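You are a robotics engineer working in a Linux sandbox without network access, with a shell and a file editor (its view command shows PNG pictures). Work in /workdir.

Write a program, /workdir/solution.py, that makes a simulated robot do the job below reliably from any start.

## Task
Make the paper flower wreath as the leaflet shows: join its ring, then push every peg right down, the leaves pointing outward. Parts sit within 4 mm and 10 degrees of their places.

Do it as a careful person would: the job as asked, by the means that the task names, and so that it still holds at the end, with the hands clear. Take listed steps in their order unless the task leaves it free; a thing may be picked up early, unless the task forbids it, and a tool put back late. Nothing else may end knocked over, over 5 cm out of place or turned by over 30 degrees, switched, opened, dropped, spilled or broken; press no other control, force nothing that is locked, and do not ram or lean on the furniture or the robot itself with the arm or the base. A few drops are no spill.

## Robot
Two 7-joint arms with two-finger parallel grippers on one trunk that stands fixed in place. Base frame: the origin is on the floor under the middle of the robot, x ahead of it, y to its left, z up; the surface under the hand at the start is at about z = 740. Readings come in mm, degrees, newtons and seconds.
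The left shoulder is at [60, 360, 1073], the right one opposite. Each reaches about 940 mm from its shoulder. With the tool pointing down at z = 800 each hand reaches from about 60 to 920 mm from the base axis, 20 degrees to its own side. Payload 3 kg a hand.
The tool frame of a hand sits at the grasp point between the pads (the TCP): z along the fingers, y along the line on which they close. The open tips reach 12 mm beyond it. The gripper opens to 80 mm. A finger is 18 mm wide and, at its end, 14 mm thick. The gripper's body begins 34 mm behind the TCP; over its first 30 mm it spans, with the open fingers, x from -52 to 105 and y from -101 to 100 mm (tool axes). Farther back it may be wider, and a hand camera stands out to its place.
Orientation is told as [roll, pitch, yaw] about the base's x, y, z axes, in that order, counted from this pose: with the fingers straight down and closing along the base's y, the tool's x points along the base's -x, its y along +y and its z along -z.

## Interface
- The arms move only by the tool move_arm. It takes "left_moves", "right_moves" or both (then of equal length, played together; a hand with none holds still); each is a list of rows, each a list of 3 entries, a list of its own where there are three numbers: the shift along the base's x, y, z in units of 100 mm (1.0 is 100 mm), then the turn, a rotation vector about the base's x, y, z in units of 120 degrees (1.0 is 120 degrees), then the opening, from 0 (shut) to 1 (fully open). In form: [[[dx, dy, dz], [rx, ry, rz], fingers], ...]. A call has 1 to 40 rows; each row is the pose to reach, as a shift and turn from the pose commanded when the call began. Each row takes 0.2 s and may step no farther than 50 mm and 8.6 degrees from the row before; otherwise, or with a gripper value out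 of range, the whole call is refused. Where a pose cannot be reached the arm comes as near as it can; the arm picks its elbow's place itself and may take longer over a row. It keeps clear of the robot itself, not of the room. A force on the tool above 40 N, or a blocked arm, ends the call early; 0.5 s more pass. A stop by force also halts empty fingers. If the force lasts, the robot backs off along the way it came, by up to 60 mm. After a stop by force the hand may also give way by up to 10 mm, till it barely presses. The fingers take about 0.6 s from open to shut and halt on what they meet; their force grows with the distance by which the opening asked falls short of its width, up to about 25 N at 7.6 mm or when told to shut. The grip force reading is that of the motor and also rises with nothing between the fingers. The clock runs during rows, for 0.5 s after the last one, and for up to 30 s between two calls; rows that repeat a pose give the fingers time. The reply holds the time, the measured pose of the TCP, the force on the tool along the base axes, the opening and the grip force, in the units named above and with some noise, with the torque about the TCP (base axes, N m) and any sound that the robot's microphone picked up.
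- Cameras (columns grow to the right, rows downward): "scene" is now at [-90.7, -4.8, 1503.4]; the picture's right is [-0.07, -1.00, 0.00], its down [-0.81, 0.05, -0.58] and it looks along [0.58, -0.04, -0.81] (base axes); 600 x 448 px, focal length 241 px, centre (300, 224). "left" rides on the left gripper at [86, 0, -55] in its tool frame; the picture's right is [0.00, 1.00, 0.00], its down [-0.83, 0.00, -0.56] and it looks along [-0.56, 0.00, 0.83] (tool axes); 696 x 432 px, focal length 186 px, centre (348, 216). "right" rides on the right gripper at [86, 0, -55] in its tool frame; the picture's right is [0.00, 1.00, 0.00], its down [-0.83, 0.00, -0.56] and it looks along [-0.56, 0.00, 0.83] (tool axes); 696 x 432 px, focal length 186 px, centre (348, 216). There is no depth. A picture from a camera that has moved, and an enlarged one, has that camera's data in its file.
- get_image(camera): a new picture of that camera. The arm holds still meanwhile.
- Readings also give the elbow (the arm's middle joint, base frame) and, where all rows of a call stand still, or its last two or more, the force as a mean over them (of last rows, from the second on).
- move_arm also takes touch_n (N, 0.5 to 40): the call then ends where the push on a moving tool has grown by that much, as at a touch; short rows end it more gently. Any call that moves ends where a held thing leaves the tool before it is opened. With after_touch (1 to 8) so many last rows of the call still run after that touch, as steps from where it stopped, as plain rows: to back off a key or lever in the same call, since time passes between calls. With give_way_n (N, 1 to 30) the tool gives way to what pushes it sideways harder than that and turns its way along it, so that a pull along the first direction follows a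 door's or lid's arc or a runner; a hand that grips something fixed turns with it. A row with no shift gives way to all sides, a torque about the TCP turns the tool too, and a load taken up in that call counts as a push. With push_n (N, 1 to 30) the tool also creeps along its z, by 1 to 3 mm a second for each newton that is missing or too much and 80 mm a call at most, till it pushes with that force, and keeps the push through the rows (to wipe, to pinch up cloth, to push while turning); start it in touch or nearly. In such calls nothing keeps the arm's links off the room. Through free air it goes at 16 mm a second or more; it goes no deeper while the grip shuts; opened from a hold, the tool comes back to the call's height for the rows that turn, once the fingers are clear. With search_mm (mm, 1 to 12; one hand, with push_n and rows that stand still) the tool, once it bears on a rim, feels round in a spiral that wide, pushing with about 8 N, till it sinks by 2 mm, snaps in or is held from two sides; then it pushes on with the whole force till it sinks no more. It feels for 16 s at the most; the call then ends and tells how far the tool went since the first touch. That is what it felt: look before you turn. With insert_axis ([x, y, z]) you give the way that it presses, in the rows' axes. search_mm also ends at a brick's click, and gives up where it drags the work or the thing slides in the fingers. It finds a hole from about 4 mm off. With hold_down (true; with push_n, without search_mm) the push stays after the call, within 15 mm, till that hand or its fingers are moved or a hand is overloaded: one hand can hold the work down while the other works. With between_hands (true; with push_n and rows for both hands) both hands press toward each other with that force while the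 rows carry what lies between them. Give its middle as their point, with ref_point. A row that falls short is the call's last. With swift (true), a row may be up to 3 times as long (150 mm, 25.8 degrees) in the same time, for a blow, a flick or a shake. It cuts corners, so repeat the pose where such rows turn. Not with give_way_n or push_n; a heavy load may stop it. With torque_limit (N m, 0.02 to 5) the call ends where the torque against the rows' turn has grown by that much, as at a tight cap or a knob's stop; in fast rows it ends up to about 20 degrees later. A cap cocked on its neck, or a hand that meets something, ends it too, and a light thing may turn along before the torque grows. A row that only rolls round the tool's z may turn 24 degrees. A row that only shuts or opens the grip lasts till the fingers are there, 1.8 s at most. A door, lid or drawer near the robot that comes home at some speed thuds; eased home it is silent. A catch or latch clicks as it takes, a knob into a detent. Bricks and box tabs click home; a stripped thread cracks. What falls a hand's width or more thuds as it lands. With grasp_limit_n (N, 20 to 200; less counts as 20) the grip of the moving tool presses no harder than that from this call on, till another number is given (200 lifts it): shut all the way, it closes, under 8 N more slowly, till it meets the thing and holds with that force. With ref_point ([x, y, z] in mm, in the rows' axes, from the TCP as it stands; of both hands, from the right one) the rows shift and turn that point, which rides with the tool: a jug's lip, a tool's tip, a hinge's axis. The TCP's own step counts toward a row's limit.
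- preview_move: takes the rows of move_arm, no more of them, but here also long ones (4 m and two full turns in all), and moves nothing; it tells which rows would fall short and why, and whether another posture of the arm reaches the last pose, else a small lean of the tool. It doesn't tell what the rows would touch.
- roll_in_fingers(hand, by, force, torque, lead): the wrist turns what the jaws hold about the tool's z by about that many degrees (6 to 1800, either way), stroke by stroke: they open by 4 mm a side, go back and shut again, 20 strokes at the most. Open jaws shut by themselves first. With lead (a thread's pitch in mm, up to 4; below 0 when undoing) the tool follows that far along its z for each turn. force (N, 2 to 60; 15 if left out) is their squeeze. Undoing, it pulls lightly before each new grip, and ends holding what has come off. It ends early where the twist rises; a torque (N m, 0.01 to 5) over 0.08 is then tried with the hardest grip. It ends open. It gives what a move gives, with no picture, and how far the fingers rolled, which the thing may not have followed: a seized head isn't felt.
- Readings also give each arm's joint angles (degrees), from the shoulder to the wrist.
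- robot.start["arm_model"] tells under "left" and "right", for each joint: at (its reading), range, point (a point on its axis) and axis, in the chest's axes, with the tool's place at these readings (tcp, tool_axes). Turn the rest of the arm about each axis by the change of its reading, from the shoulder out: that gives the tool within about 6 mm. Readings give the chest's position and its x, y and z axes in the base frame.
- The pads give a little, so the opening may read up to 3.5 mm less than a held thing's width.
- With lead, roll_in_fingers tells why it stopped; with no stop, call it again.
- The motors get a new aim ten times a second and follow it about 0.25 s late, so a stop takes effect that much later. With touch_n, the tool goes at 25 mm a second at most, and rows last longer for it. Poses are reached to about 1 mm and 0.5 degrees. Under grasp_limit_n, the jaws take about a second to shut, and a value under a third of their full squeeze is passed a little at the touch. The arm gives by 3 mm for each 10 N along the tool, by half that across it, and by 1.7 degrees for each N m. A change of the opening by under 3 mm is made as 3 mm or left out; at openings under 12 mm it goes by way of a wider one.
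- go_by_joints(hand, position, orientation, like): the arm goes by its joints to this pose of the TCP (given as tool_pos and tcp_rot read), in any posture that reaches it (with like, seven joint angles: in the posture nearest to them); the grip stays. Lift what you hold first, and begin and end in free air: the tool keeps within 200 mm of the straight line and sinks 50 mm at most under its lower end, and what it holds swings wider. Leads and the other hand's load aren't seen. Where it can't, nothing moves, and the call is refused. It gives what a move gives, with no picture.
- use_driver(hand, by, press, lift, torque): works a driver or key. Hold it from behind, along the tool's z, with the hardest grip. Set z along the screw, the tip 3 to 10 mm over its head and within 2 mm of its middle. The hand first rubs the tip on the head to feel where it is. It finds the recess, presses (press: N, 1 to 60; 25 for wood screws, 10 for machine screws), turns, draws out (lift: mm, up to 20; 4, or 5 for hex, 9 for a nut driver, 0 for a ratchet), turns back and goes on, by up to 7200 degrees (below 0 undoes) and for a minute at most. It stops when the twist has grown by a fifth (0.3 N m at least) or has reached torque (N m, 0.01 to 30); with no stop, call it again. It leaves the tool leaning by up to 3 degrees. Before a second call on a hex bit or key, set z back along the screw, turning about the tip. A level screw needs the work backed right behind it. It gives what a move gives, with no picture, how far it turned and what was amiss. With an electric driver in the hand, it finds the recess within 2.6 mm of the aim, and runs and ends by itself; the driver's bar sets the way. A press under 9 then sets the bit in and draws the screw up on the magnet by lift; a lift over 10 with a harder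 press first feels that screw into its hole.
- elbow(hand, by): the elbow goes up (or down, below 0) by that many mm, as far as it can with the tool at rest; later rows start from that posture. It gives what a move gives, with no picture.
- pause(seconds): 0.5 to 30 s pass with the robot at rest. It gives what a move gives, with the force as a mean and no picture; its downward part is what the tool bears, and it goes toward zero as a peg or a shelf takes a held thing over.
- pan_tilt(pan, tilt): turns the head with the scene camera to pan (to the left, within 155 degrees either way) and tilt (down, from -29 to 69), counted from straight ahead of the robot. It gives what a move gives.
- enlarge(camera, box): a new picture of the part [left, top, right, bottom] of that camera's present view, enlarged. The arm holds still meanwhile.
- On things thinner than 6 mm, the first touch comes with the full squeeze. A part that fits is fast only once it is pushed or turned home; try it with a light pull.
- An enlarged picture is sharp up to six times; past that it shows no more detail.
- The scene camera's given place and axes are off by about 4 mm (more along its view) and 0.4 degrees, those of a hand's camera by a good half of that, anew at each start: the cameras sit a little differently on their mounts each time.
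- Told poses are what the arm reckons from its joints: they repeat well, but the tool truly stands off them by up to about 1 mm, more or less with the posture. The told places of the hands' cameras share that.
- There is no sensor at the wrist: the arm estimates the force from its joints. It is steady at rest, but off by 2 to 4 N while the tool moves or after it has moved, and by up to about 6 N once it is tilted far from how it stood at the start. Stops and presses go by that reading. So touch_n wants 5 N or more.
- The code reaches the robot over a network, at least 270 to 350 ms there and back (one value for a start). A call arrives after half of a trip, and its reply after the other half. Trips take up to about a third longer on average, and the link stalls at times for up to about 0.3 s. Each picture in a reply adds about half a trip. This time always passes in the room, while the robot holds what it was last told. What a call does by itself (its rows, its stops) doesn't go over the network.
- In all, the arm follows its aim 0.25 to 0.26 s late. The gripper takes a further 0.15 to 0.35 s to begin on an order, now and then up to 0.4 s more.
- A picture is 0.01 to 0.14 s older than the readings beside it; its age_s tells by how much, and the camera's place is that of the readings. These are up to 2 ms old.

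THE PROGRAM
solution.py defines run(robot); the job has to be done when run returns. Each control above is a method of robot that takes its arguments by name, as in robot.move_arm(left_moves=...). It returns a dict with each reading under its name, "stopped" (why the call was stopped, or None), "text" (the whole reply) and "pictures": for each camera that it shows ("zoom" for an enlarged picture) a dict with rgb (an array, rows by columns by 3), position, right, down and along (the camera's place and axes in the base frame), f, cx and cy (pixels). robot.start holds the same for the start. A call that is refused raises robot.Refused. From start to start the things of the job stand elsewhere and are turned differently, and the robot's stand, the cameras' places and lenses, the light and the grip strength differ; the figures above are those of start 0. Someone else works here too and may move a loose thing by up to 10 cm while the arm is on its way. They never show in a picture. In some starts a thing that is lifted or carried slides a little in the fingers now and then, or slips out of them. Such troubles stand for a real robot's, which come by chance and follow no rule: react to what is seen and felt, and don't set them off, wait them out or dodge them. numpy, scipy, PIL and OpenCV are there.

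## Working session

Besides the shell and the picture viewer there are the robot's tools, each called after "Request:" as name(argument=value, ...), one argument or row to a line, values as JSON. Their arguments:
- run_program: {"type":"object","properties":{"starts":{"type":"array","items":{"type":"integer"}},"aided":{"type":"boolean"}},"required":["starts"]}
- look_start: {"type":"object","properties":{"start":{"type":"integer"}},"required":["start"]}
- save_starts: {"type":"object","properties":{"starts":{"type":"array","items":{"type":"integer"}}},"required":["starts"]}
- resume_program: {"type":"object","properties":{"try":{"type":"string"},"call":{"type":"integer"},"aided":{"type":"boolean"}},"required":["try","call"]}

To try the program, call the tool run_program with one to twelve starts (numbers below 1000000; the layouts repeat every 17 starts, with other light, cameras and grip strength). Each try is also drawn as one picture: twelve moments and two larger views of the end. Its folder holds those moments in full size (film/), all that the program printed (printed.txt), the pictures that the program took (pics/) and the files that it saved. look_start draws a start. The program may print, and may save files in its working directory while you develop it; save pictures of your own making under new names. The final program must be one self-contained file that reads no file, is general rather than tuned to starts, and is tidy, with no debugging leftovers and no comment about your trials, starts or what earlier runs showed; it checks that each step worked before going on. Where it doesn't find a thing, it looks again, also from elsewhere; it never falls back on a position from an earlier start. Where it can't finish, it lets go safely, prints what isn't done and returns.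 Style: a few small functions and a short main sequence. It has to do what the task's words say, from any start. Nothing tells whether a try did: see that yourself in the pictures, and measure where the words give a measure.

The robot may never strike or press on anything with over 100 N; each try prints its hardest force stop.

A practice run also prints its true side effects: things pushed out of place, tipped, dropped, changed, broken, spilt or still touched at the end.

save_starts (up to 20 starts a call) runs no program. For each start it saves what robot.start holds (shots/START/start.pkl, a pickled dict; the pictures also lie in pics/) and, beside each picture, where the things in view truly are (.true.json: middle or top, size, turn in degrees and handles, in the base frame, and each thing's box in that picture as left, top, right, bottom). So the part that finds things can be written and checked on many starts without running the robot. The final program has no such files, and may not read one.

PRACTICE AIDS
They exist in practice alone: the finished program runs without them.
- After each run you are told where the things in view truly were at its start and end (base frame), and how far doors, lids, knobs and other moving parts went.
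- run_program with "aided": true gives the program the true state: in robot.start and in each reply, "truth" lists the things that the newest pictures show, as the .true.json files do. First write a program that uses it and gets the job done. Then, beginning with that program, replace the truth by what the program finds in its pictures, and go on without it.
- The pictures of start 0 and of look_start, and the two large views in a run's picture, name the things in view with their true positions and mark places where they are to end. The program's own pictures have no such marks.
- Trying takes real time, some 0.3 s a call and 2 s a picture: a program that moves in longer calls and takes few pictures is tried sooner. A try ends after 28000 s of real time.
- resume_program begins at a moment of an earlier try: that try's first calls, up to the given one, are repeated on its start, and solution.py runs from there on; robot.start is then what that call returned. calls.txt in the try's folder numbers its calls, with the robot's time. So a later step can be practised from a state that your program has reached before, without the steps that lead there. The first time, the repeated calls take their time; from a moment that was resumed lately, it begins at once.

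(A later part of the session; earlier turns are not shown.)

```bash
cd /workdir; ls; wc -l src/*.py; cat runs/028_start17/log.txt | cut -c1-200 | tail -60
```

```text
dev
mk.sh
pics
runs
shots
solution.py
src
start0
  322 src/a_core.py
  143 src/b_arcs.py
  108 src/c_ring.py
  168 src/d_shapes.py
  120 src/e_bench.py
    1 src/exp0.py
   23 src/exp1.py
   24 src/exp2.py
   15 src/exp3.py
   24 src/exp4.py
   24 src/exp5.py
  120 src/f_plan.py
  221 src/g_pegs.py
  154 src/h_main.py
   33 src/z_dbg.py
 1500 total
157 c633 part left marigold 1770.72 [319.68 100.4  751.12 -42.57  19.58 -15.93] 46.7
158 c634 grasp 12.91 [ 332.8   120.51  773.75 -122.14  -13.64    9.66] [   0.      0.     33.     27.41   21.03 -102.29] 46
159 c637 still 1741.42 [0.31 1.04]
160 c639 gap 45.1 17.9 [1.8, 1.2, 1.3]
161 c652 held marigold 789.06 [ 0.41 -0.47  0.92 -0.57 -0.1   0.   -0.64]
162 c653 seat 1 8.81 [ 423.8    58.17  785.68 -174.36    3.04  -30.36]
163 c658 hole 0.46 [-0.3  0.9  0. ]
164 c665 tap 7.5 4.78 4.48 [0.05 0.76] [1.7, 0.1, 1.9]
165 c666 tap 4 8.78 8.88 [-0.15  0.01] [0.9, -0.3, 1.7]
166 c667 tap 4 12.78 12.38 [-0.15 -0.04] [0.4, 1.1, 3.0]
167 c668 tap 6.5 19.28 13.88 [-0.26 -0.15] [-0.4, 0.8, 19.1]
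168 c679 fit_ring 385 [ 0.51  0.12 -0.01 -0.09]
169 c679 part left marigold 2063.99 [423.34  58.85 754.68   0.     0.     0.  ] 0.0
170 c679 check [   0.05    0.29    0.98   -0.     -0.   -110.65]
171 c684 survey 0 mar[320. 185.] mar[398. 263.] mar[320. 263.] bow[488. 377.]
172 c691 part left marigold 2336.26 [324.57 183.9  750.28   0.     0.     0.  ] 0.0
173 c692 grasp 1.9 [324.57 183.9  783.28 -90.    -0.     0.  ] [  0.   0.  33.  -0.  -0. -90.] 46
174 c695 still 1642.21 [ 0.12 -0.14]
175 c697 gap 46.2 17.9 [0.8, -0.3, 1.3]
176 c712 held marigold 750.77 [ 0.93  0.19  0.51 -0.12  0.26 -0.   -0.8 ]
177 c713 seat 2 1.16 [370.94 -56.9  786.81 -69.25   0.08  -0.14]
178 c716 hole 0.48 [ 0.  -0.8  0. ]
179 c723 tap 7.5 4.01 4.21 [-0.33  0.11] [0.6, 1.0, 2.8]
180 c724 tap 4 8.01 8.31 [0.27 0.11] [2.7, 1.4, 3.0]
181 c725 tap 4 12.01 12.11 [ 0.19 -0.34] [0.6, 1.3, 2.0]
182 c726 tap 6.5 18.51 12.41 [ 0.39 -0.64] [-1.8, 4.8, 16.1]
183 c735 fit_ring 276 [-0.1  -0.32 -0.15 -0.32]
184 c735 part left marigold 2051.48 [370.95 -58.   754.34   0.     0.     0.  ] 0.0
185 c735 check [  0.38   0.39   0.64   0.     0.   159.5 ]
186 c740 survey 0 mar[398. 263.] mar[320. 263.] bow[488. 377.]
187 c747 part left marigold 2330.26 [402.72 261.81 750.01   0.     0.     0.  ] 0.0
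188 c748 grasp 2.53 [402.72 261.81 783.01   0.     0.    -0.  ] [ 0.  0. 33.  0. -0.  0.] 46
189 c751 still 1687.6 [-0.45  0.27]
190 c753 gap 46.2 16.9 [1.4, 0.9, 1.5]
191 c767 held marigold 705.34 [ 0.45  0.48  1.2   0.01 -0.38  0.   -0.58]
192 c768 seat 0 1.39 [538.93   5.25 786.29 -69.6    0.39   0.04]
193 c771 hole 0.48 [0.1 1.  0. ]
194 c775 tap 7.5 4.19 3.89 [-0.   -0.22] [2.1, -0.3, 1.8]
195 c776 tap 4 8.19 8.49 [-0.2  -0.02] [1.4, -0.2, 3.0]
196 c777 tap 4 12.19 12.09 [-0.26 -0.14] [2.1, 0.8, 3.1]
197 c778 tap 6.5 18.69 12.19 [-0.04 -0.39] [-2.9, 4.8, 18.2]
198 c787 fit_ring 325 [ 0.14 -0.06 -0.01 -0.35]
199 c787 part left marigold 2064.81 [538.46   6.11 754.55   0.     0.     0.  ] 0.0
200 c787 check [ -0.89   0.22   0.85   0.     0.   -20.49]
201 c792 survey 0 mar[320. 263.] bow[488. 377.]
202 c800 part left marigold 2142.73 [310.26 269.23 755.99  13.13  45.22 -22.26] 46.77
203 c801 grasp 8.87 [331.5  257.95 778.59 -38.59  21.95  41.31] [ -0.   0.  33.  -0.  -0. -15.] 46
204 c805 still 1699.39 [ 0.98 -0.24]
205 c807 gap 46.2 16.9 [2.2, 0.8, 3.4]
206 c821 held marigold 805.18 [  6.45   0.39   4.42  -4.48 -45.39   0.    -0.58]
207 c821 SETBACK no way to put the marigold in as it is held None
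208 c824 set_down [ 370.92 -220.01  767.  ] [ 365.62 -223.66  777.18 -150.     28.84  -35.03] 0.0
209 c833 SETBACK row 1 steps farther than a row can; nothing moved None
210 c836 SETBACK row 1 steps farther than a row can; nothing moved None
211 c839 SETBACK row 1 steps farther than a row can; nothing moved None
212 c842 SETBACK row 1 steps farther than a row can; nothing moved None
213 c845 SETBACK row 1 steps farther than a row can; nothing moved None
214 c848 SETBACK row 1 steps farther than a row can; nothing moved None
215 c851 SETBACK row 1 steps farther than a row can; nothing moved None
216 c854 SETBACK row 1 steps farther than a row can; nothing moved None
```

```bash
cd /workdir; cat src/a_core.py
```

```text
"""Makes the paper flower wreath: joins the ring, then sets sprigs, zinnias, marigolds and bow.

Lengths are in mm, angles in degrees, and poses are 4 x 4 matrices in the base frame.
"""
import contextlib
import copy
import itertools
from collections import namedtuple

import cv2
import numpy as np
from numpy.linalg import inv, norm
from scipy.ndimage import binary_dilation, gaussian_filter, gaussian_filter1d, map_coordinates
from scipy.optimize import least_squares
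from scipy.spatial import cKDTree
from scipy.spatial.transform import Rotation

HANDS = ("left", "right")
SIDE = {"left": 1, "right": -1}
OTHER = {"left": "right", "right": "left"}
TABLE_Z = 740.0
ARC_Z = 767.0
CLEAR_Z = 850.0
REST_Z = 1080.0
ARC_THICKNESS = 18.0
RANDOM = np.random.default_rng(0)


class Setback(Exception):
    """A step did not work; it can be tried again after a new look."""


# ------------------------------------------------------------------ geometry

def frame(position=(0, 0, 0), turn=(0, 0, 0)):
    pose = np.eye(4)
    pose[:3, :3] = cv2.Rodrigues(np.radians(np.array(turn, float)))[0]
    pose[:3, 3] = position
    return pose


def spin(angle):
    return frame(turn=(0, 0, angle))


def lift(height):
    return frame((0, 0, height))


def nudged(pose, x, point):
    """The pose after a small shift and a turn about one of its points."""
    return pose @ frame(np.add(point, x[:3]), x[3:6]) @ frame(np.negative(point))


def carry(pose, points):
    return np.asarray(points, float) @ pose[:3, :3].T + pose[:3, 3]


def turn_of(pose):
    return Rotation.from_matrix(pose[:3, :3]).as_rotvec(degrees=True)


def tilt_of(pose):
    return np.degrees(np.arccos(np.clip(pose[2, 2], -1, 1)))


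def is_near(pose, other, distance, angle):
    off = inv(other) @ pose
    return norm(off[:3, 3]) < distance and norm(turn_of(off)) < angle


def heading(vector):
    return np.degrees(np.arctan2(vector[1], vector[0]))


def polar(radius, angle):
    return radius * np.array([np.cos(np.radians(angle)), np.sin(np.radians(angle))])


def wrap(angle):
    return (angle + 180) % 360 - 180


def at_height(points, z):
    points = np.asarray(points, float)
    return np.concatenate([points, np.full(points.shape[:-1] + (1,), z)], -1)


DOWN = frame(turn=(0, 180, 0))


def tool_pose(position, twist=0, lean=(0, 0)):
    """The fingers point down, twisted about the vertical and then leant by a level turn."""
    return frame(position, (*lean, 0)) @ spin(twist) @ DOWN


def tool_coordinates(hand, pose):
    """Position, twist and lean of a tool pose, the twist within the wrist's range."""
    up = -pose[:3, 2]
    lean = polar(np.degrees(np.arccos(np.clip(up[2], -1, 1))), heading(up) + 90)
    twist = heading((frame(turn=(*-lean, 0)) @ pose @ DOWN)[:, 0])
    middle = middle_twist(hand, pose)
    return np.r_[pose[:3, 3], middle + wrap(twist - middle), lean]


def shoulder(hand):
    return np.array([60, 360 * SIDE[hand], 1073.0])


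def middle_twist(hand, pose):
    return heading(carry(pose, (0, 0, -207)) - shoulder(hand)) - 45 * SIDE[hand]


# ------------------------------------------------------------------ pictures

class View:
    """A white-balanced picture with its camera's pose (axes: right, down, along)."""

    def __init__(self, picture, error=np.eye(4), white=255.0):
        self.rgb = picture["rgb"].astype(np.float32) / np.float32(white)
        self.told = np.eye(4)
        self.told[:3] = np.transpose([picture[k] for k in ("right", "down", "along", "position")])
        self.pose = self.told @ error
        self.focal = picture["f"]
        self.centre = np.array([picture["cx"], picture["cy"]]) - 0.5

    def shrunk(self, factor):
        small = copy.copy(self)
        small.rgb = cv2.resize(self.rgb, None, fx=1 / factor, fy=1 / factor, interpolation=cv2.INTER_AREA)
        small.focal, small.centre = self.focal / factor, (self.centre + 0.5) / factor - 0.5
        return small

    def pixels(self, local):
        return self.centre + self.focal * local[..., :2] / np.maximum(local[..., 2:], 1)

    def project(self, points):
        return self.pixels(carry(inv(self.pose), points))

    def rays(self, pixels):
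        return at_height((np.asarray(pixels) - self.centre) / self.focal, 1) @ self.pose[:3, :3].T

    def cast(self, pixels, z):
        rays, eye = self.rays(pixels), self.pose[:3, 3]
        return eye + rays * (z - eye[2]) / np.minimum(rays[..., 2:], -1e-3)

    def plan(self, image, grid):
        """The image as it lies on a grid of points."""
        return cv2.remap(image, self.project(grid).astype(np.float32), None, cv2.INTER_LINEAR)

    def colours(self):
        """How surely each pixel shows each of the job's colours, from 0 to 1."""
        def within(x, low, high, soft):
            return np.clip(np.minimum(x - low, high - x) / soft + 0.5, 0, 1)

        hue, pure, light = cv2.split(cv2.cvtColor(cv2.GaussianBlur(self.rgb, (0, 0), 0.8), cv2.COLOR_RGB2HSV))
        lit = within(light * pure, 0.035, 9, 0.03)
        return {"green": within(hue, 68, 132, 10) * within(pure, 0.42, 9, 0.15) * lit,
                "yellow": within(hue, 24, 64, 8) * within(pure, 0.66, 9, 0.12) * lit,
                "wood": within(hue, 18, 66, 10) * within(pure, 0.2, 0.66, 0.1) * lit,
                "magenta": within(hue, 285, 344, 8) * within(pure, 0.5, 9, 0.2) * lit,
                "red": within(wrap(hue), -16, 16, 8) * within(pure, 0.45, 9, 0.2) * lit,
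                "mat": within(hue, 135, 200, 10) * within(pure, 0.2, 9, 0.1),
                "white": within(pure, -1, 0.2, 0.1) * within(light, 0.55, 9, 0.2)}

    def greenness(self):
        return cv2.GaussianBlur(self.rgb @ np.float32([0.5, 1, -1]), (0, 0), 1)


def plan_grid(centre, half, step):
    offsets = [np.arange(-h, h + 1e-6, step) for h in np.broadcast_to(half, 2)]
    return at_height(np.stack(np.meshgrid(*offsets, indexing="ij"), -1) + centre[:2], centre[2])


def white_of(picture):
    pixels = picture["rgb"].reshape(-1, 3)
    darkest = pixels.min(1)
    return np.median(pixels[darkest >= np.percentile(darkest, 97)], 0)


# ------------------------------------------------------------------ the robot

class Rig:
    """The robot's controls in terms of poses."""

    def __init__(self, robot):
        self.robot, self.state = robot, robot.start
        self.opening = {hand: 80.0 for hand in HANDS}
        self.load = {hand: None for hand in HANDS}
        self.safe_x, self.setbacks = np.inf, 0
        self.lens = dict(robot.start["pictures"])
        self.mount = {hand: inv(self.pose(hand)) @ View(self.lens[hand]).told for hand in HANDS}
        self.error = {camera: np.eye(4) for camera in self.lens}
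        self.white = {camera: white_of(picture) for camera, picture in self.lens.items()}

    def pose(self, hand):
        turn = Rotation.from_euler("xyz", self.state[hand + "_tcp_rot"], degrees=True)
        return frame(self.state[hand + "_tool_pos"], turn.as_rotvec(degrees=True)) @ DOWN

    def gap(self, hand):
        return self.state[hand + "_finger_gap"]

    def rows(self, hand, poses):
        now, turn, rows = self.pose(hand), np.zeros(3), []
        for pose in poses:
            short = turn_of(pose @ inv(now))
            turn = min(short, short * (1 - 360 / max(norm(short), 1e-6)), key=lambda way: norm(way - turn))
            rows.append([list((pose - now)[:3, 3] / 100), list(turn / 120), self.opening[hand] / 80])
        return rows

    def path(self, hand, goals, step, turn=8):
        corners = [tool_coordinates(hand, pose) for pose in (self.pose(hand), *goals)]
        for a, b in zip(corners, corners[1:]):
            if len(goals) > 1 and norm(b - a) < 1e-3:
                continue
            count = int(max(norm((b - a)[:3]) / step, (abs(b - a)[3] + norm((b - a)[4:])) / turn)) + 1
            for c in np.linspace(a, b, count + 1)[1:]:
                yield tool_pose(c[:3], c[3], c[4:])

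    def move(self, hand, *goals, step=40, opening=None, **options):
        """Goes through the goals in straight lines; tells whether it came through unstopped."""
        if opening is not None:
            self.opening[hand] = opening
        poses = list(self.path(hand, goals, step)) or [goals[-1]]
        for first in range(0, len(poses), 20):
            rows = self.rows(hand, poses[first:first + 20])
            self.state = self.robot.move_arm(**{hand + "_moves": rows}, **options)
            if self.state["stopped"]:
                return False
        return True

    def ease_arm(self, hand, swing=90):
        """Raises an elbow that has swung out, and undoes a wound-up shoulder well above the table."""
        here = self.pose(hand)
        azimuth = heading(carry(here, (0, 0, -207)) - shoulder(hand))
        if abs((self.state[hand + "_elbow"] - shoulder(hand))[:2] @ polar(1, azimuth + 90)) > swing:
            self.state = self.robot.elbow(hand=hand, by=200)
        joints = self.state[hand + "_joint angles"]
        if abs(joints[2]) > 100:
            self.move(hand, lift(max(0, 960 - here[2, 3])) @ here)
            with contextlib.suppress(self.robot.Refused):
                self.state = self.robot.go_by_joints(
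                    hand=hand, position=self.state[hand + "_tool_pos"], orientation=self.state[hand + "_tcp_rot"],
                    like=[-SIDE[hand] * azimuth, 10, 0, joints[3], 0, *joints[5:]])
            self.move(hand, here)

    def route(self, hand, goal):
        """The corners of the way to above the goal: up, and across on the near side of the leaflet."""
        ends = [lift(max(0, CLEAR_Z - pose[2, 3])) @ pose for pose in (self.pose(hand), goal)]
        if is_near(*ends, 200, 20):
            return ends
        detour = [frame((min(0, self.safe_x - pose[0, 3]), 0, 0)) @ pose for pose in ends if pose[2, 3] < REST_Z - 20]
        return ends[0], *detour, ends[1]

    def can_reach(self, hand, goals):
        poses = list(self.path(hand, (*self.route(hand, goals[0]), *goals), 200, 30))
        reply = self.robot.preview_move(**{hand + "_moves": self.rows(hand, poses)})
        note("preview", reply["text"][:200]) if "every row is in reach" not in reply["text"] else None
        return "every row is in reach" in reply["text"]

    def travel(self, hand, goal, opening=None):
        """Up, across and down to the goal."""
        through = self.move(hand, *self.route(hand, goal), opening=opening)
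        self.ease_arm(hand)
        if through and not is_near(self.pose(hand), goal, 1.5, 1):
            through = self.move(hand, goal, step=20)
        if not (through and is_near(self.pose(hand), goal, 4, 3)):
            raise Setback(f"the {hand} hand did not get to {goal[:3, 3].round()}")

    def park(self, *hands):
        """Takes hands up and aside, out of the head's view."""
        for hand in hands:
            rest = tool_pose((690, 360 * SIDE[hand], REST_Z))
            if not is_near(self.pose(hand), rest, 10, 10):
                self.move(hand, *self.route(hand, rest), step=48)
                self.ease_arm(hand, 15)

    def stay(self, hand, opening=None, count=1, **options):
        if opening is not None:
            self.opening[hand] = opening
        rows = [[[0, 0, 0], [0, 0, 0], self.opening[hand] / 80]] * count
        self.state = self.robot.move_arm(**{hand + "_moves": rows}, **options)

    def swap_grips(self, giver, opening):
        """Opens this hand and shuts the other at the same moment."""
        self.opening = {giver: opening, OTHER[giver]: 0}
        rows = {hand + "_moves": [[[0, 0, 0], [0, 0, 0], self.opening[hand] / 80]] for hand in HANDS}
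        self.state = self.robot.move_arm(**rows)

    def settle(self, hand, goal, point, within):
        """Nudges the tool till a point that it carries stands where the goal puts it."""
        self.move(hand, goal)
        for _ in range(8):
            now = self.pose(hand)
            miss = carry(goal, point) - carry(now, point)
            if norm(miss[:2]) < within and abs(miss[2]) < 0.8:
                break
            self.move(hand, frame(0.6 * miss) @ now)

    def shows(self, hand, tool, point):
        """Whether the hand's camera has the point well inside its picture from this pose."""
        right, down, along = carry(inv(tool @ self.mount[hand]), point)
        return abs(right) < 1.5 * along and -0.95 * along < down < 0.6 * along

    def look(self, camera, point=None, radius=None, balance=False):
        """A picture; with a point, enlarged to that radius round it."""
        if point is None:
            self.lens[camera] = self.robot.get_image(camera=camera)["pictures"][camera]
            return View(self.lens[camera], self.error[camera], self.white[camera])
        whole = View(self.lens[camera], self.error[camera])
        if camera in HANDS:
            whole.pose = self.pose(camera) @ self.mount[camera] @ self.error[camera]
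        size = np.array(whole.rgb.shape[1::-1])
        depth = carry(inv(whole.pose), point)[2]
        half = size * np.clip(whole.focal * radius / depth / size[1], 1 / 12, 1 / 2)
        middle = np.clip(whole.project(point), half, size - half)
        box = [int(v) for v in (*(middle - half), *(middle + half))]
        picture = self.robot.enlarge(camera=camera, box=box)["pictures"]["zoom"]
        if balance:
            self.white[camera] = white_of(picture)
        return View(picture, self.error[camera], self.white[camera])
```

```bash
cd /workdir; cat src/h_main.py src/g_pegs.py
```

```text
# ------------------------------------------------------------------ the job

MOST_SETBACKS = 8
MOST_STEPS = 70
HEAD_POSES = (0, 50), (12, 45), (-12, 45)


def set_up(rig):
    """Finds the hanger and the leaflet, and squares all cameras with the hanger."""
    rig.park(*HANDS)
    pan, tilt = HEAD_POSES[rig.setbacks % len(HEAD_POSES)]
    rig.state = rig.robot.pan_tilt(pan=pan, tilt=tilt)
    rig.error = {camera: np.eye(4) for camera in rig.error}
    rig.look("scene")
    view = rig.look("scene", (640, 50, 800), 400, balance=True)
    score, hanger = match_arcs(view, (640, 50, ARC_Z), 220, range(-60, 61, 5), 2.5, True)[0]
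    if score < 0.65:
        raise Setback("the arc with the hanger is not in sight")
    seen = match_arcs(rig.look("scene", arc_middle(hanger), 150), arc_middle(hanger), 15,
                      heading(hanger[:, 0]) + np.arange(-5, 6), 1, True)[0][1]
    rig.safe_x = seen[0, 3] + 70
    for hand in HANDS:
        hanger, count = calibrate(rig, hand, seen)
        note("cal", hand, count, six(hanger), six(rig.error[hand]))
        rig.park(hand)
        if count < 400:
            raise Setback(f"the {hand} camera did not make out the hanger")
    rig.error["scene"] = inv(view.told) @ frame(arc_middle(hanger) - arc_middle(seen)) @ view.told
    view.pose = view.told @ rig.error["scene"]
    return Bench(hanger, find_leaflet(view, hanger))


def look_round(rig, bench, closely):
    """Surveys the table from the head, and if asked from the hands too."""
    centres = {hand: bench.home[:3, 3] + (50, 250 * SIDE[hand], 0) for hand in HANDS}
    rig.park(*HANDS)
    views = [rig.look("scene", centre, 310) for centre in centres.values()]
    if len(bench.ring) < 4:
        bench.loose_arcs = find_loose_arcs(rig, bench)
    elif bench.placed:
        bench.check_parts(rig.look("scene", bench.ring[0][:3, 3], 170))
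    for hand in HANDS if closely else ():
        for ahead in (-110, 10):
            rig.travel(hand, tool_pose(centres[hand] + (ahead, 0, 260)), 80)
            views.append(rig.look(hand))
        rig.park(hand)
    bench.survey(views)
    note("survey", len(bench.loose_arcs), " ".join(f"{k[:3]}{p[:2].round()}" for k, p in bench.loose), view=views[0], layers=bench.layers)


def find_loose_arcs(rig, bench):
    centre = bench.home[:3, 3] + (20, -150, 0)
    view = rig.look("scene", centre, 330)
    view.rgb *= 1 - cover(view, bench.leaflet + bench.arcs()[:len(bench.ring)], 0)[..., None]
    found = match_arcs(view, centre, (240, 330), range(0, 360, 6), 3, count=4 - len(bench.ring))
    return [arc for score, arc in found if score > 0.6]


def add_arc(rig, bench):
    """Joins one more arc to the ring, doing at each look what is still amiss."""
    hand, ring = "right", bench.ring
    closing = len(ring) == 3
    if not bench.loose_arcs:
        raise Setback("no loose arc is in sight")
    for k in {0, len(ring) - 1} if closing or rig.setbacks else ():
        ring[k] = see_arc(rig, hand, [ring[k]], "socket", k == 0)

    def crowding(arc):
        way = norm(arc_middle(arc) - arc_middle(ring[-1] @ NEXT_ARC))
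        if way < 150:
            return way - 150
        cloud = bench.obstacles(arc_middle(arc))
        cloud = cloud[cKDTree(carry(arc, SHAPES["arc"].points)).query(cloud)[0] > 1]
        return hazard(hand, arc @ ARC_GRIP["socket"], cloud, 46, ARC_OPENING) + rig.setbacks * RANDOM.exponential()

    guesses = [min(bench.loose_arcs, key=crowding)]
    for _ in range(6):
        arc = see_arc(rig, hand, guesses, "dovetail" if closing and len(guesses) > 1 else "socket")
        joints = [(ring[-1], "socket")] + [(ring[0], "dovetail")] * closing
        note("ends", *[joint_offset(arc, *joint) for joint in joints])
        if all(is_entered(arc, *joint) and joint_offset(arc, *joint)[2] < 1.5 for joint in joints):
            break
        end = "dovetail" if closing and is_entered(arc, *joints[0]) else "socket"
        guesses = [set_arc(rig, hand, ring, arc, end), ring[-1] @ NEXT_ARC]
    else:
        raise Setback("the arc does not lie flat in the ring")
    ring.append(arc)
    bench.loose_arcs = []
    if closing:
        hanger = see_arc(rig, hand, [ring[0]], "socket", True)
        note("ring", six(inv(bench.home) @ hanger))
        hanger = frame((*hanger[:2, 3], ARC_Z), (0, 0, heading(hanger[:, 0])))
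        bench.ring = [hanger @ spin(90 * k) for k in range(4)]


def missing(bench):
    """The kinds of the parts that are not in yet, in the leaflet's order."""
    return [kind for kind in KINDS for _ in bench.empty_seats(kind)]


def next_step(rig, bench):
    if len(bench.ring) < 4:
        for kind, point in bench.in_the_way():
            hand = hand_for(rig, point)
            part = see_part(rig, bench, hand, kind, point)
            return set_down(rig, bench, pick_part(rig, bench, hand, kind, part))
        return add_arc(rig, bench)
    kind = missing(bench)[0]
    points = [point for other, point in bench.loose if other == kind]
    if not points:
        raise Setback(f"no loose {kind} is in sight")
    points.sort(key=lambda point: norm(point - bench.home[:3, 3]))
    set_part(rig, bench, kind, points[rig.setbacks // 2 % len(points)])


def free_hands(rig, bench):
    """Sets down what the hands still hold, and takes them up clear of the work."""
    for hand in HANDS:
        try:
            if rig.load[hand]:
                rig.stay(hand, 0, count=5)
            if rig.load[hand] and rig.gap(hand) > EMPTY_GAP:
                rig.move(hand, lift(max(0, CLEAR_Z - rig.pose(hand)[2, 3])) @ rig.pose(hand), step=10)
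                rig.park(OTHER[hand])
                if rig.load[hand][0] == "arc":
                    put_arc_back(rig, hand)
                else:
                    set_down(rig, bench, hand)
        except (Setback, rig.robot.Refused) as setback:
            print(setback)
        if rig.opening[hand] == 0 or rig.pose(hand)[2, 3] < CLEAR_Z - 10:
            let_go(rig, hand, 10)


def run(robot):
    rig, bench = Rig(robot), None
    for _ in range(MOST_STEPS):
        try:
            if bench is None or len(bench.ring) == 1 and rig.setbacks == 4:
                bench = set_up(rig)
            look_round(rig, bench, closely=rig.setbacks >= 3)
            if not missing(bench) or rig.setbacks >= MOST_SETBACKS:
                break
            next_step(rig, bench)
            rig.setbacks = 0
        except (Setback, robot.Refused) as setback:
            print(f"Trying again: {setback}.")
            note("SETBACK", setback, rig.state["stopped"])
            rig.setbacks += 1
            free_hands(rig, bench)
            if rig.setbacks > MOST_SETBACKS:
                break
    undone = ["arc"] * (4 - len(bench.ring)) + missing(bench) if bench else ["any part"]
    print("Not in place: " + ", ".join(undone) if undone else "The wreath is done.")
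# ------------------------------------------------------------------ handling the parts

LEAST_SCORE = {"sprig": 250, "zinnia": 600, "marigold": 600, "bow": 400}
GENTLE_GRIP = 20
EMPTY_GAP = 2.5
MEETING_Z = 910.0


def see_part(rig, bench, hand, kind, point, guesses=()):
    """The pose of the part that lies near this point, from three views of the hand's camera."""
    views = []
    for pose in best_plan(rig, hand, view_rounds(hand, point, bench.obstacles(point)), f"look at the {kind}").poses:
        rig.travel(hand, pose, 80)
        views.append(rig.look(hand, point, 70))
    if norm((point - bench.ring[0][:3, 3])[:2]) < 150:
        bench.ring = fit_ring(views, bench.ring)
    score, part = fit_part(views, kind, point, bench.known(), bench.leaflet, guesses)
    note("part", hand, kind, score, six(part), tilt_of(part), views=views, kind=kind, part=part, point=point, known=bench.known(), leaflet=bench.leaflet)
    if score < LEAST_SCORE[kind] or norm((carry(part, SHAPES[kind].middle) - point)[:2]) > 45:
        raise Setback(f"the {kind} is not where it was")
    return part


def is_still_there(rig, bench, hand, kind, part):
    middle = carry(part, SHAPES[kind].middle)
    sight = Sight(rig.look(hand, middle, 60).shrunk(3), SHAPES[kind], middle, bench.known(),
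                  [(fingers(rig.gap(hand)), rig.pose(hand))])
    shift = frame((*climb(lambda x: sight.score(frame((*x, 0)) @ part), (6, 6), 10), 0))
    note("still", sight.score(shift @ part), shift[:2, 3], views=[sight.view], kind=kind, part=part)
    return norm(shift[:3, 3]) < 5 and sight.score(shift @ part) > LEAST_SCORE[kind] / 3


def close_on(rig, hand, kind, part, width):
    """Shuts the fingers on a part that is so wide."""
    rig.stay(hand, 0, grasp_limit_n=GENTLE_GRIP)
    note("gap", rig.gap(hand), rig.state[hand + "_gripper_force"], rig.state[hand + "_contact_force"])
    if not -4.5 < rig.gap(hand) - width < 6:
        let_go(rig, hand, 14)
        raise Setback(f"the fingers missed the {kind}")
    rig.load[hand] = kind, inv(rig.pose(hand)) @ part


def hand_over(rig, bench, giver):
    """Passes a part that is held by its peg to the other hand, which takes it by the head.

    A flower doesn't bear the squeeze of both hands, so they swap grips at once, with one finger under its head.
    """
    (kind, held), taker = rig.load[giver], OTHER[giver]
    height, turns, width, opening = GRIPS[kind][0]
    meeting = frame((bench.home[0, 3] - 30, bench.home[1, 3], MEETING_Z), (90 * SIDE[giver], 0, 0))
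    obstacles = bench.obstacles(meeting[:3, 3])
    plans = meetings(giver, meeting, [spin(turn) @ inv(held) for turn in ANY_TURN], obstacles, 0)
    rig.travel(giver, best_plan(rig, giver, plans, f"hold out the {kind}").poses[1])
    part = rig.pose(giver) @ held
    plans = meetings(taker, part, [lift(height) @ spin(turn) @ DOWN for turn in turns], obstacles, 90)
    before, tool = best_plan(rig, taker, plans, f"take over the {kind}").poses
    note("meet", tool_coordinates(giver, rig.pose(giver)), tool_coordinates(taker, tool))
    rig.travel(taker, before, opening + 6)
    if not rig.move(taker, tool, step=3, touch_n=12) and not is_near(rig.pose(taker), tool, 5, 5):
        rig.move(taker, before, step=10)
        raise Setback(f"the other hand did not get round the {kind}")
    note("met", six(inv(tool) @ rig.pose(taker)), view=rig.look(taker), kind=kind, part=part)
    if kind in ROUND:
        rig.stay(taker, width + 2.5, grasp_limit_n=GENTLE_GRIP)
        rig.swap_grips(giver, PEG_GRIP.width + 5.5)
    close_on(rig, taker, kind, part, width)
    let_go(rig, giver, 20)
    rig.park(giver)
    return taker


def pick_part(rig, bench, hand, kind, part, seat=None):
    """Takes the part and lifts it; gives the hand that then holds it by the head."""
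    bench.forget(carry(part, SHAPES[kind].points))
    onward = () if seat is None else (seat, bench.obstacles(seat[:3, 3]))
    plan = best_plan(rig, hand, grasps(hand, kind, part, bench.obstacles(part[:3, 3]), *onward), f"take the {kind}")
    before, tool = plan.poses
    note("grasp", plan.cost, tool_coordinates(hand, tool), six(inv(part) @ tool @ DOWN), plan.width)
    rig.travel(hand, before, plan.opening)
    if not is_still_there(rig, bench, hand, kind, part):
        raise Setback(f"the {kind} has moved")
    if not rig.move(hand, tool, step=3, touch_n=9) and not is_near(rig.pose(hand), tool, 6, 5):
        bench.felt.append(carry(rig.pose(hand), [(0, side * (plan.opening / 2 + 7), 12) for side in (1, -1)]))
        raise Setback(f"the fingers met something beside the {kind}")
    close_on(rig, hand, kind, part, plan.width)
    bench.felt = []
    if not rig.move(hand, lift(20) @ rig.pose(hand), step=7):
        raise Setback(f"the {kind} did not come up")
    return hand_over(rig, bench, hand) if tilt_of(DOWN @ rig.load[hand][1]) > 120 else hand


def set_down(rig, bench, hand):
    """Sets the held part down on a bare patch of the mat."""
    kind, held = rig.load[hand]
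    spot = bench.free_spot(hand)
    plans = set_downs(hand, kind, held, spot, bench.obstacles(spot), rig.gap(hand))
    tool, = best_plan(rig, hand, plans, f"set the {kind} down", np.inf).poses
    note("set_down", spot, tool_coordinates(hand, tool), tilt_of(tool @ held))
    rig.travel(hand, lift(15) @ tool)
    rig.move(hand, lift(-1) @ tool, step=3, touch_n=13)
    let_go(rig, hand, 14)


def measure_held(rig, bench, hand):
    """Shows the held part to the other hand's camera from five sides; corrects its pose in the tool's frame."""
    kind, held = rig.load[hand]
    other, side, centre = OTHER[hand], SIDE[hand], bench.home[:2, 3]
    showing = frame((*centre, CLEAR_Z + 5), (-15 * side, 0, 0))
    gap, sights, tools = rig.gap(hand), [], []
    for turn in (-130, -90, 0, 90, 130):
        rig.travel(hand, showing @ spin(turn - 90 * side) @ DOWN)
        if not sights:
            rig.travel(other, tool_pose((*centre - (0, 190 * side), CLEAR_Z + 55), 90 * side), 80)
        tools.append(rig.pose(hand))
        point = carry(tools[-1] @ held, (0, 0, 18))
        sights.append(Sight(rig.look(other, point, 55), SHAPES[kind], point, bench.known(), [(fingers(gap), tools[-1])], 3))
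    rig.park(other)

    def score(x):
        return np.mean([sight.score(frame((x[6], 0, 0)) @ tool @ nudged(held, x, (0, 0, 13)))
                        for sight, tool in zip(sights, tools)])

    x = climb(score, (2.5, 2, 2, 5, 8, 0 if kind in ROUND else 5, 1), 30)
    note("held", kind, score(x), x, views=[s.view for s in sights], kind=kind, tools=tools, held=held, x=x, gap=gap, known=bench.known())
    rig.load[hand] = kind, nudged(held, x, (0, 0, 13))
    if score(x) < 100:
        raise Setback(f"the {kind} is not in the fingers as planned")
    return rig.load[hand][1]


def find_hole(rig, bench, hand, kind, seat, tool):
    """Looks down the seat's hole; gives the shift from where it was thought to be."""
    hole, camera = carry(seat, (0, 0, PEG_DEPTH)), (tool @ rig.mount[hand])[:3, 3]
    obstacles = bench.obstacles(hole)
    poses = {share: frame((*share * (hole - camera)[:2], CLEAR_Z - tool[2, 3])) @ tool for share in np.linspace(0, 1, 6)}
    plans = [Plan(hazard(hand, lift(-10) @ pose, obstacles) + 4 * (1 - share), [pose])
             for share, pose in poses.items() if rig.shows(hand, pose, hole)]
    rig.travel(hand, *best_plan(rig, hand, plans, f"look at the hole for the {kind}").poses)
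    view, grid = rig.look(hand, hole, 25), plan_grid(hole, 22, 0.1)
    green = view.plan(view.greenness(), grid)
    green = np.clip(green / np.percentile(green, 60), 0.3, 0.8)
    x, y = np.moveaxis(carry(inv(seat), plan_grid(hole, 6.5, 0.1))[..., :2], -1, 0)
    outside = np.hypot(x, y) - 4.5 if kind in ROUND else np.maximum(abs(x), abs(y)) - 3.85
    inside, rim = outside < 0, (outside >= 0) & (outside < 2)
    contrast = cv2.filter2D(green, -1, rim / rim.sum() - inside / inside.sum())[70:-70, 70:-70]
    shift = grid[70:-70, 70:-70].reshape(-1, 3)[contrast.argmax()] - hole
    note("hole", contrast.max(), shift, view=view, hole=hole + shift)
    if contrast.max() < 0.3:
        raise Setback(f"the hole for the {kind} is not in sight")
    return shift


def push_home(rig, hand, goal, tip):
    """Feels the peg into its hole, at the spot seen and then round it, and pushes it down; tells whether it went."""
    def depth():
        return PEG_DEPTH - (carry(rig.pose(hand), tip) - carry(goal, tip))[2]

    def rock(rise):
        here = rig.pose(hand)
        peg = frame(carry(here, tip))
        rig.move(hand, *[lift(rise * k / 4) @ peg @ spin(angle) @ inv(peg) @ here
                         for k, angle in enumerate((4, -4, 4, -4, 0))], step=4)

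    def sinks():
        aim = depth()
        for stroke in (7.5, 4, 4, 6.5):
            rig.move(hand, lift(-stroke) @ rig.pose(hand), step=2.6)
            aim += stroke
            note("tap", stroke, aim, depth(), (carry(rig.pose(hand), tip) - carry(goal, tip))[:2], rig.state[hand + "_contact_force"])
            if aim - depth() > 2.2 and depth() < PEG_DEPTH - 2:
                rock(0)
                note("rock", depth(), (carry(rig.pose(hand), tip) - carry(goal, tip))[:2], rig.state[hand + "_contact_force"])
            if rig.gap(hand) < EMPTY_GAP:
                raise Setback("the part has slipped out")
            if aim - depth() > 3.4 and depth() < PEG_DEPTH - 3.3:
                rock(aim + 4)
                return False
        return True

    rig.travel(hand, lift(PEG_DEPTH + 8) @ goal)
    for offset in [(0, 0)] + [polar(1.7, a) for a in (0, 180, 60, 240, 120, 300)]:
        rig.settle(hand, frame((*offset, PEG_DEPTH + 3)) @ goal, tip, 0.35)
        if sinks():
            return True
    return False


def insert_held(rig, bench, hand, k):
    """Puts the held part's peg into that seat; tells whether it went right down."""
    kind, held, width = rig.load[hand][0], measure_held(rig, bench, hand), rig.gap(hand)
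    seat = bench.seat(kind, k)
    obstacles = bench.obstacles(seat[:3, 3])
    tools = [seat @ spin(turn) @ inv(held) for turn in SAME_TURNS[kind]]
    plans = [Plan(hazard(hand, tool, obstacles, width, width + 8) + (tilt_of(DOWN @ held) / 18) ** 2, [tool]) for tool in tools]
    plan = best_plan(rig, hand, plans, f"put the {kind} in as it is held", REGRIP_COST + 5 + 5 * rig.setbacks)
    note("seat", k, plan.cost, tool_coordinates(hand, plan.poses[0]))
    shift = frame(find_hole(rig, bench, hand, kind, seat, *plan.poses))
    bench.ring = [shift @ arc for arc in bench.ring]
    return push_home(rig, hand, shift @ plan.poses[0], held[:3, 3])


def set_part(rig, bench, kind, point):
    """Brings the part near this point to the nearest empty seat of its kind, or else into a handier pose."""
    k = min(bench.empty_seats(kind), key=lambda k: norm(bench.seat(kind, k)[:3, 3] - point))
    hand = hand_for(rig, point, bench.seat(kind, k)[:3, 3])
    part = see_part(rig, bench, hand, kind, point)
    if bench.count_in(kind, part):
        return
    hand = pick_part(rig, bench, hand, kind, part, bench.seat(kind, k))
    if tilt_of(DOWN @ rig.load[hand][1]) > 35:
        return set_down(rig, bench, hand)
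    if not any(insert_held(rig, bench, hand, k) for _ in range(2)):
        raise Setback(f"the {kind}'s peg did not go down")
    let_go(rig, hand, 8)
    seat = bench.seat(kind, k)
    part = see_part(rig, bench, hand, kind, carry(seat, SHAPES[kind].middle), [seat])
    note("check", six(inv(bench.seat(kind, k)) @ part))
    if not bench.count_in(kind, part):
        raise Setback(f"the {kind} does not sit right")
```

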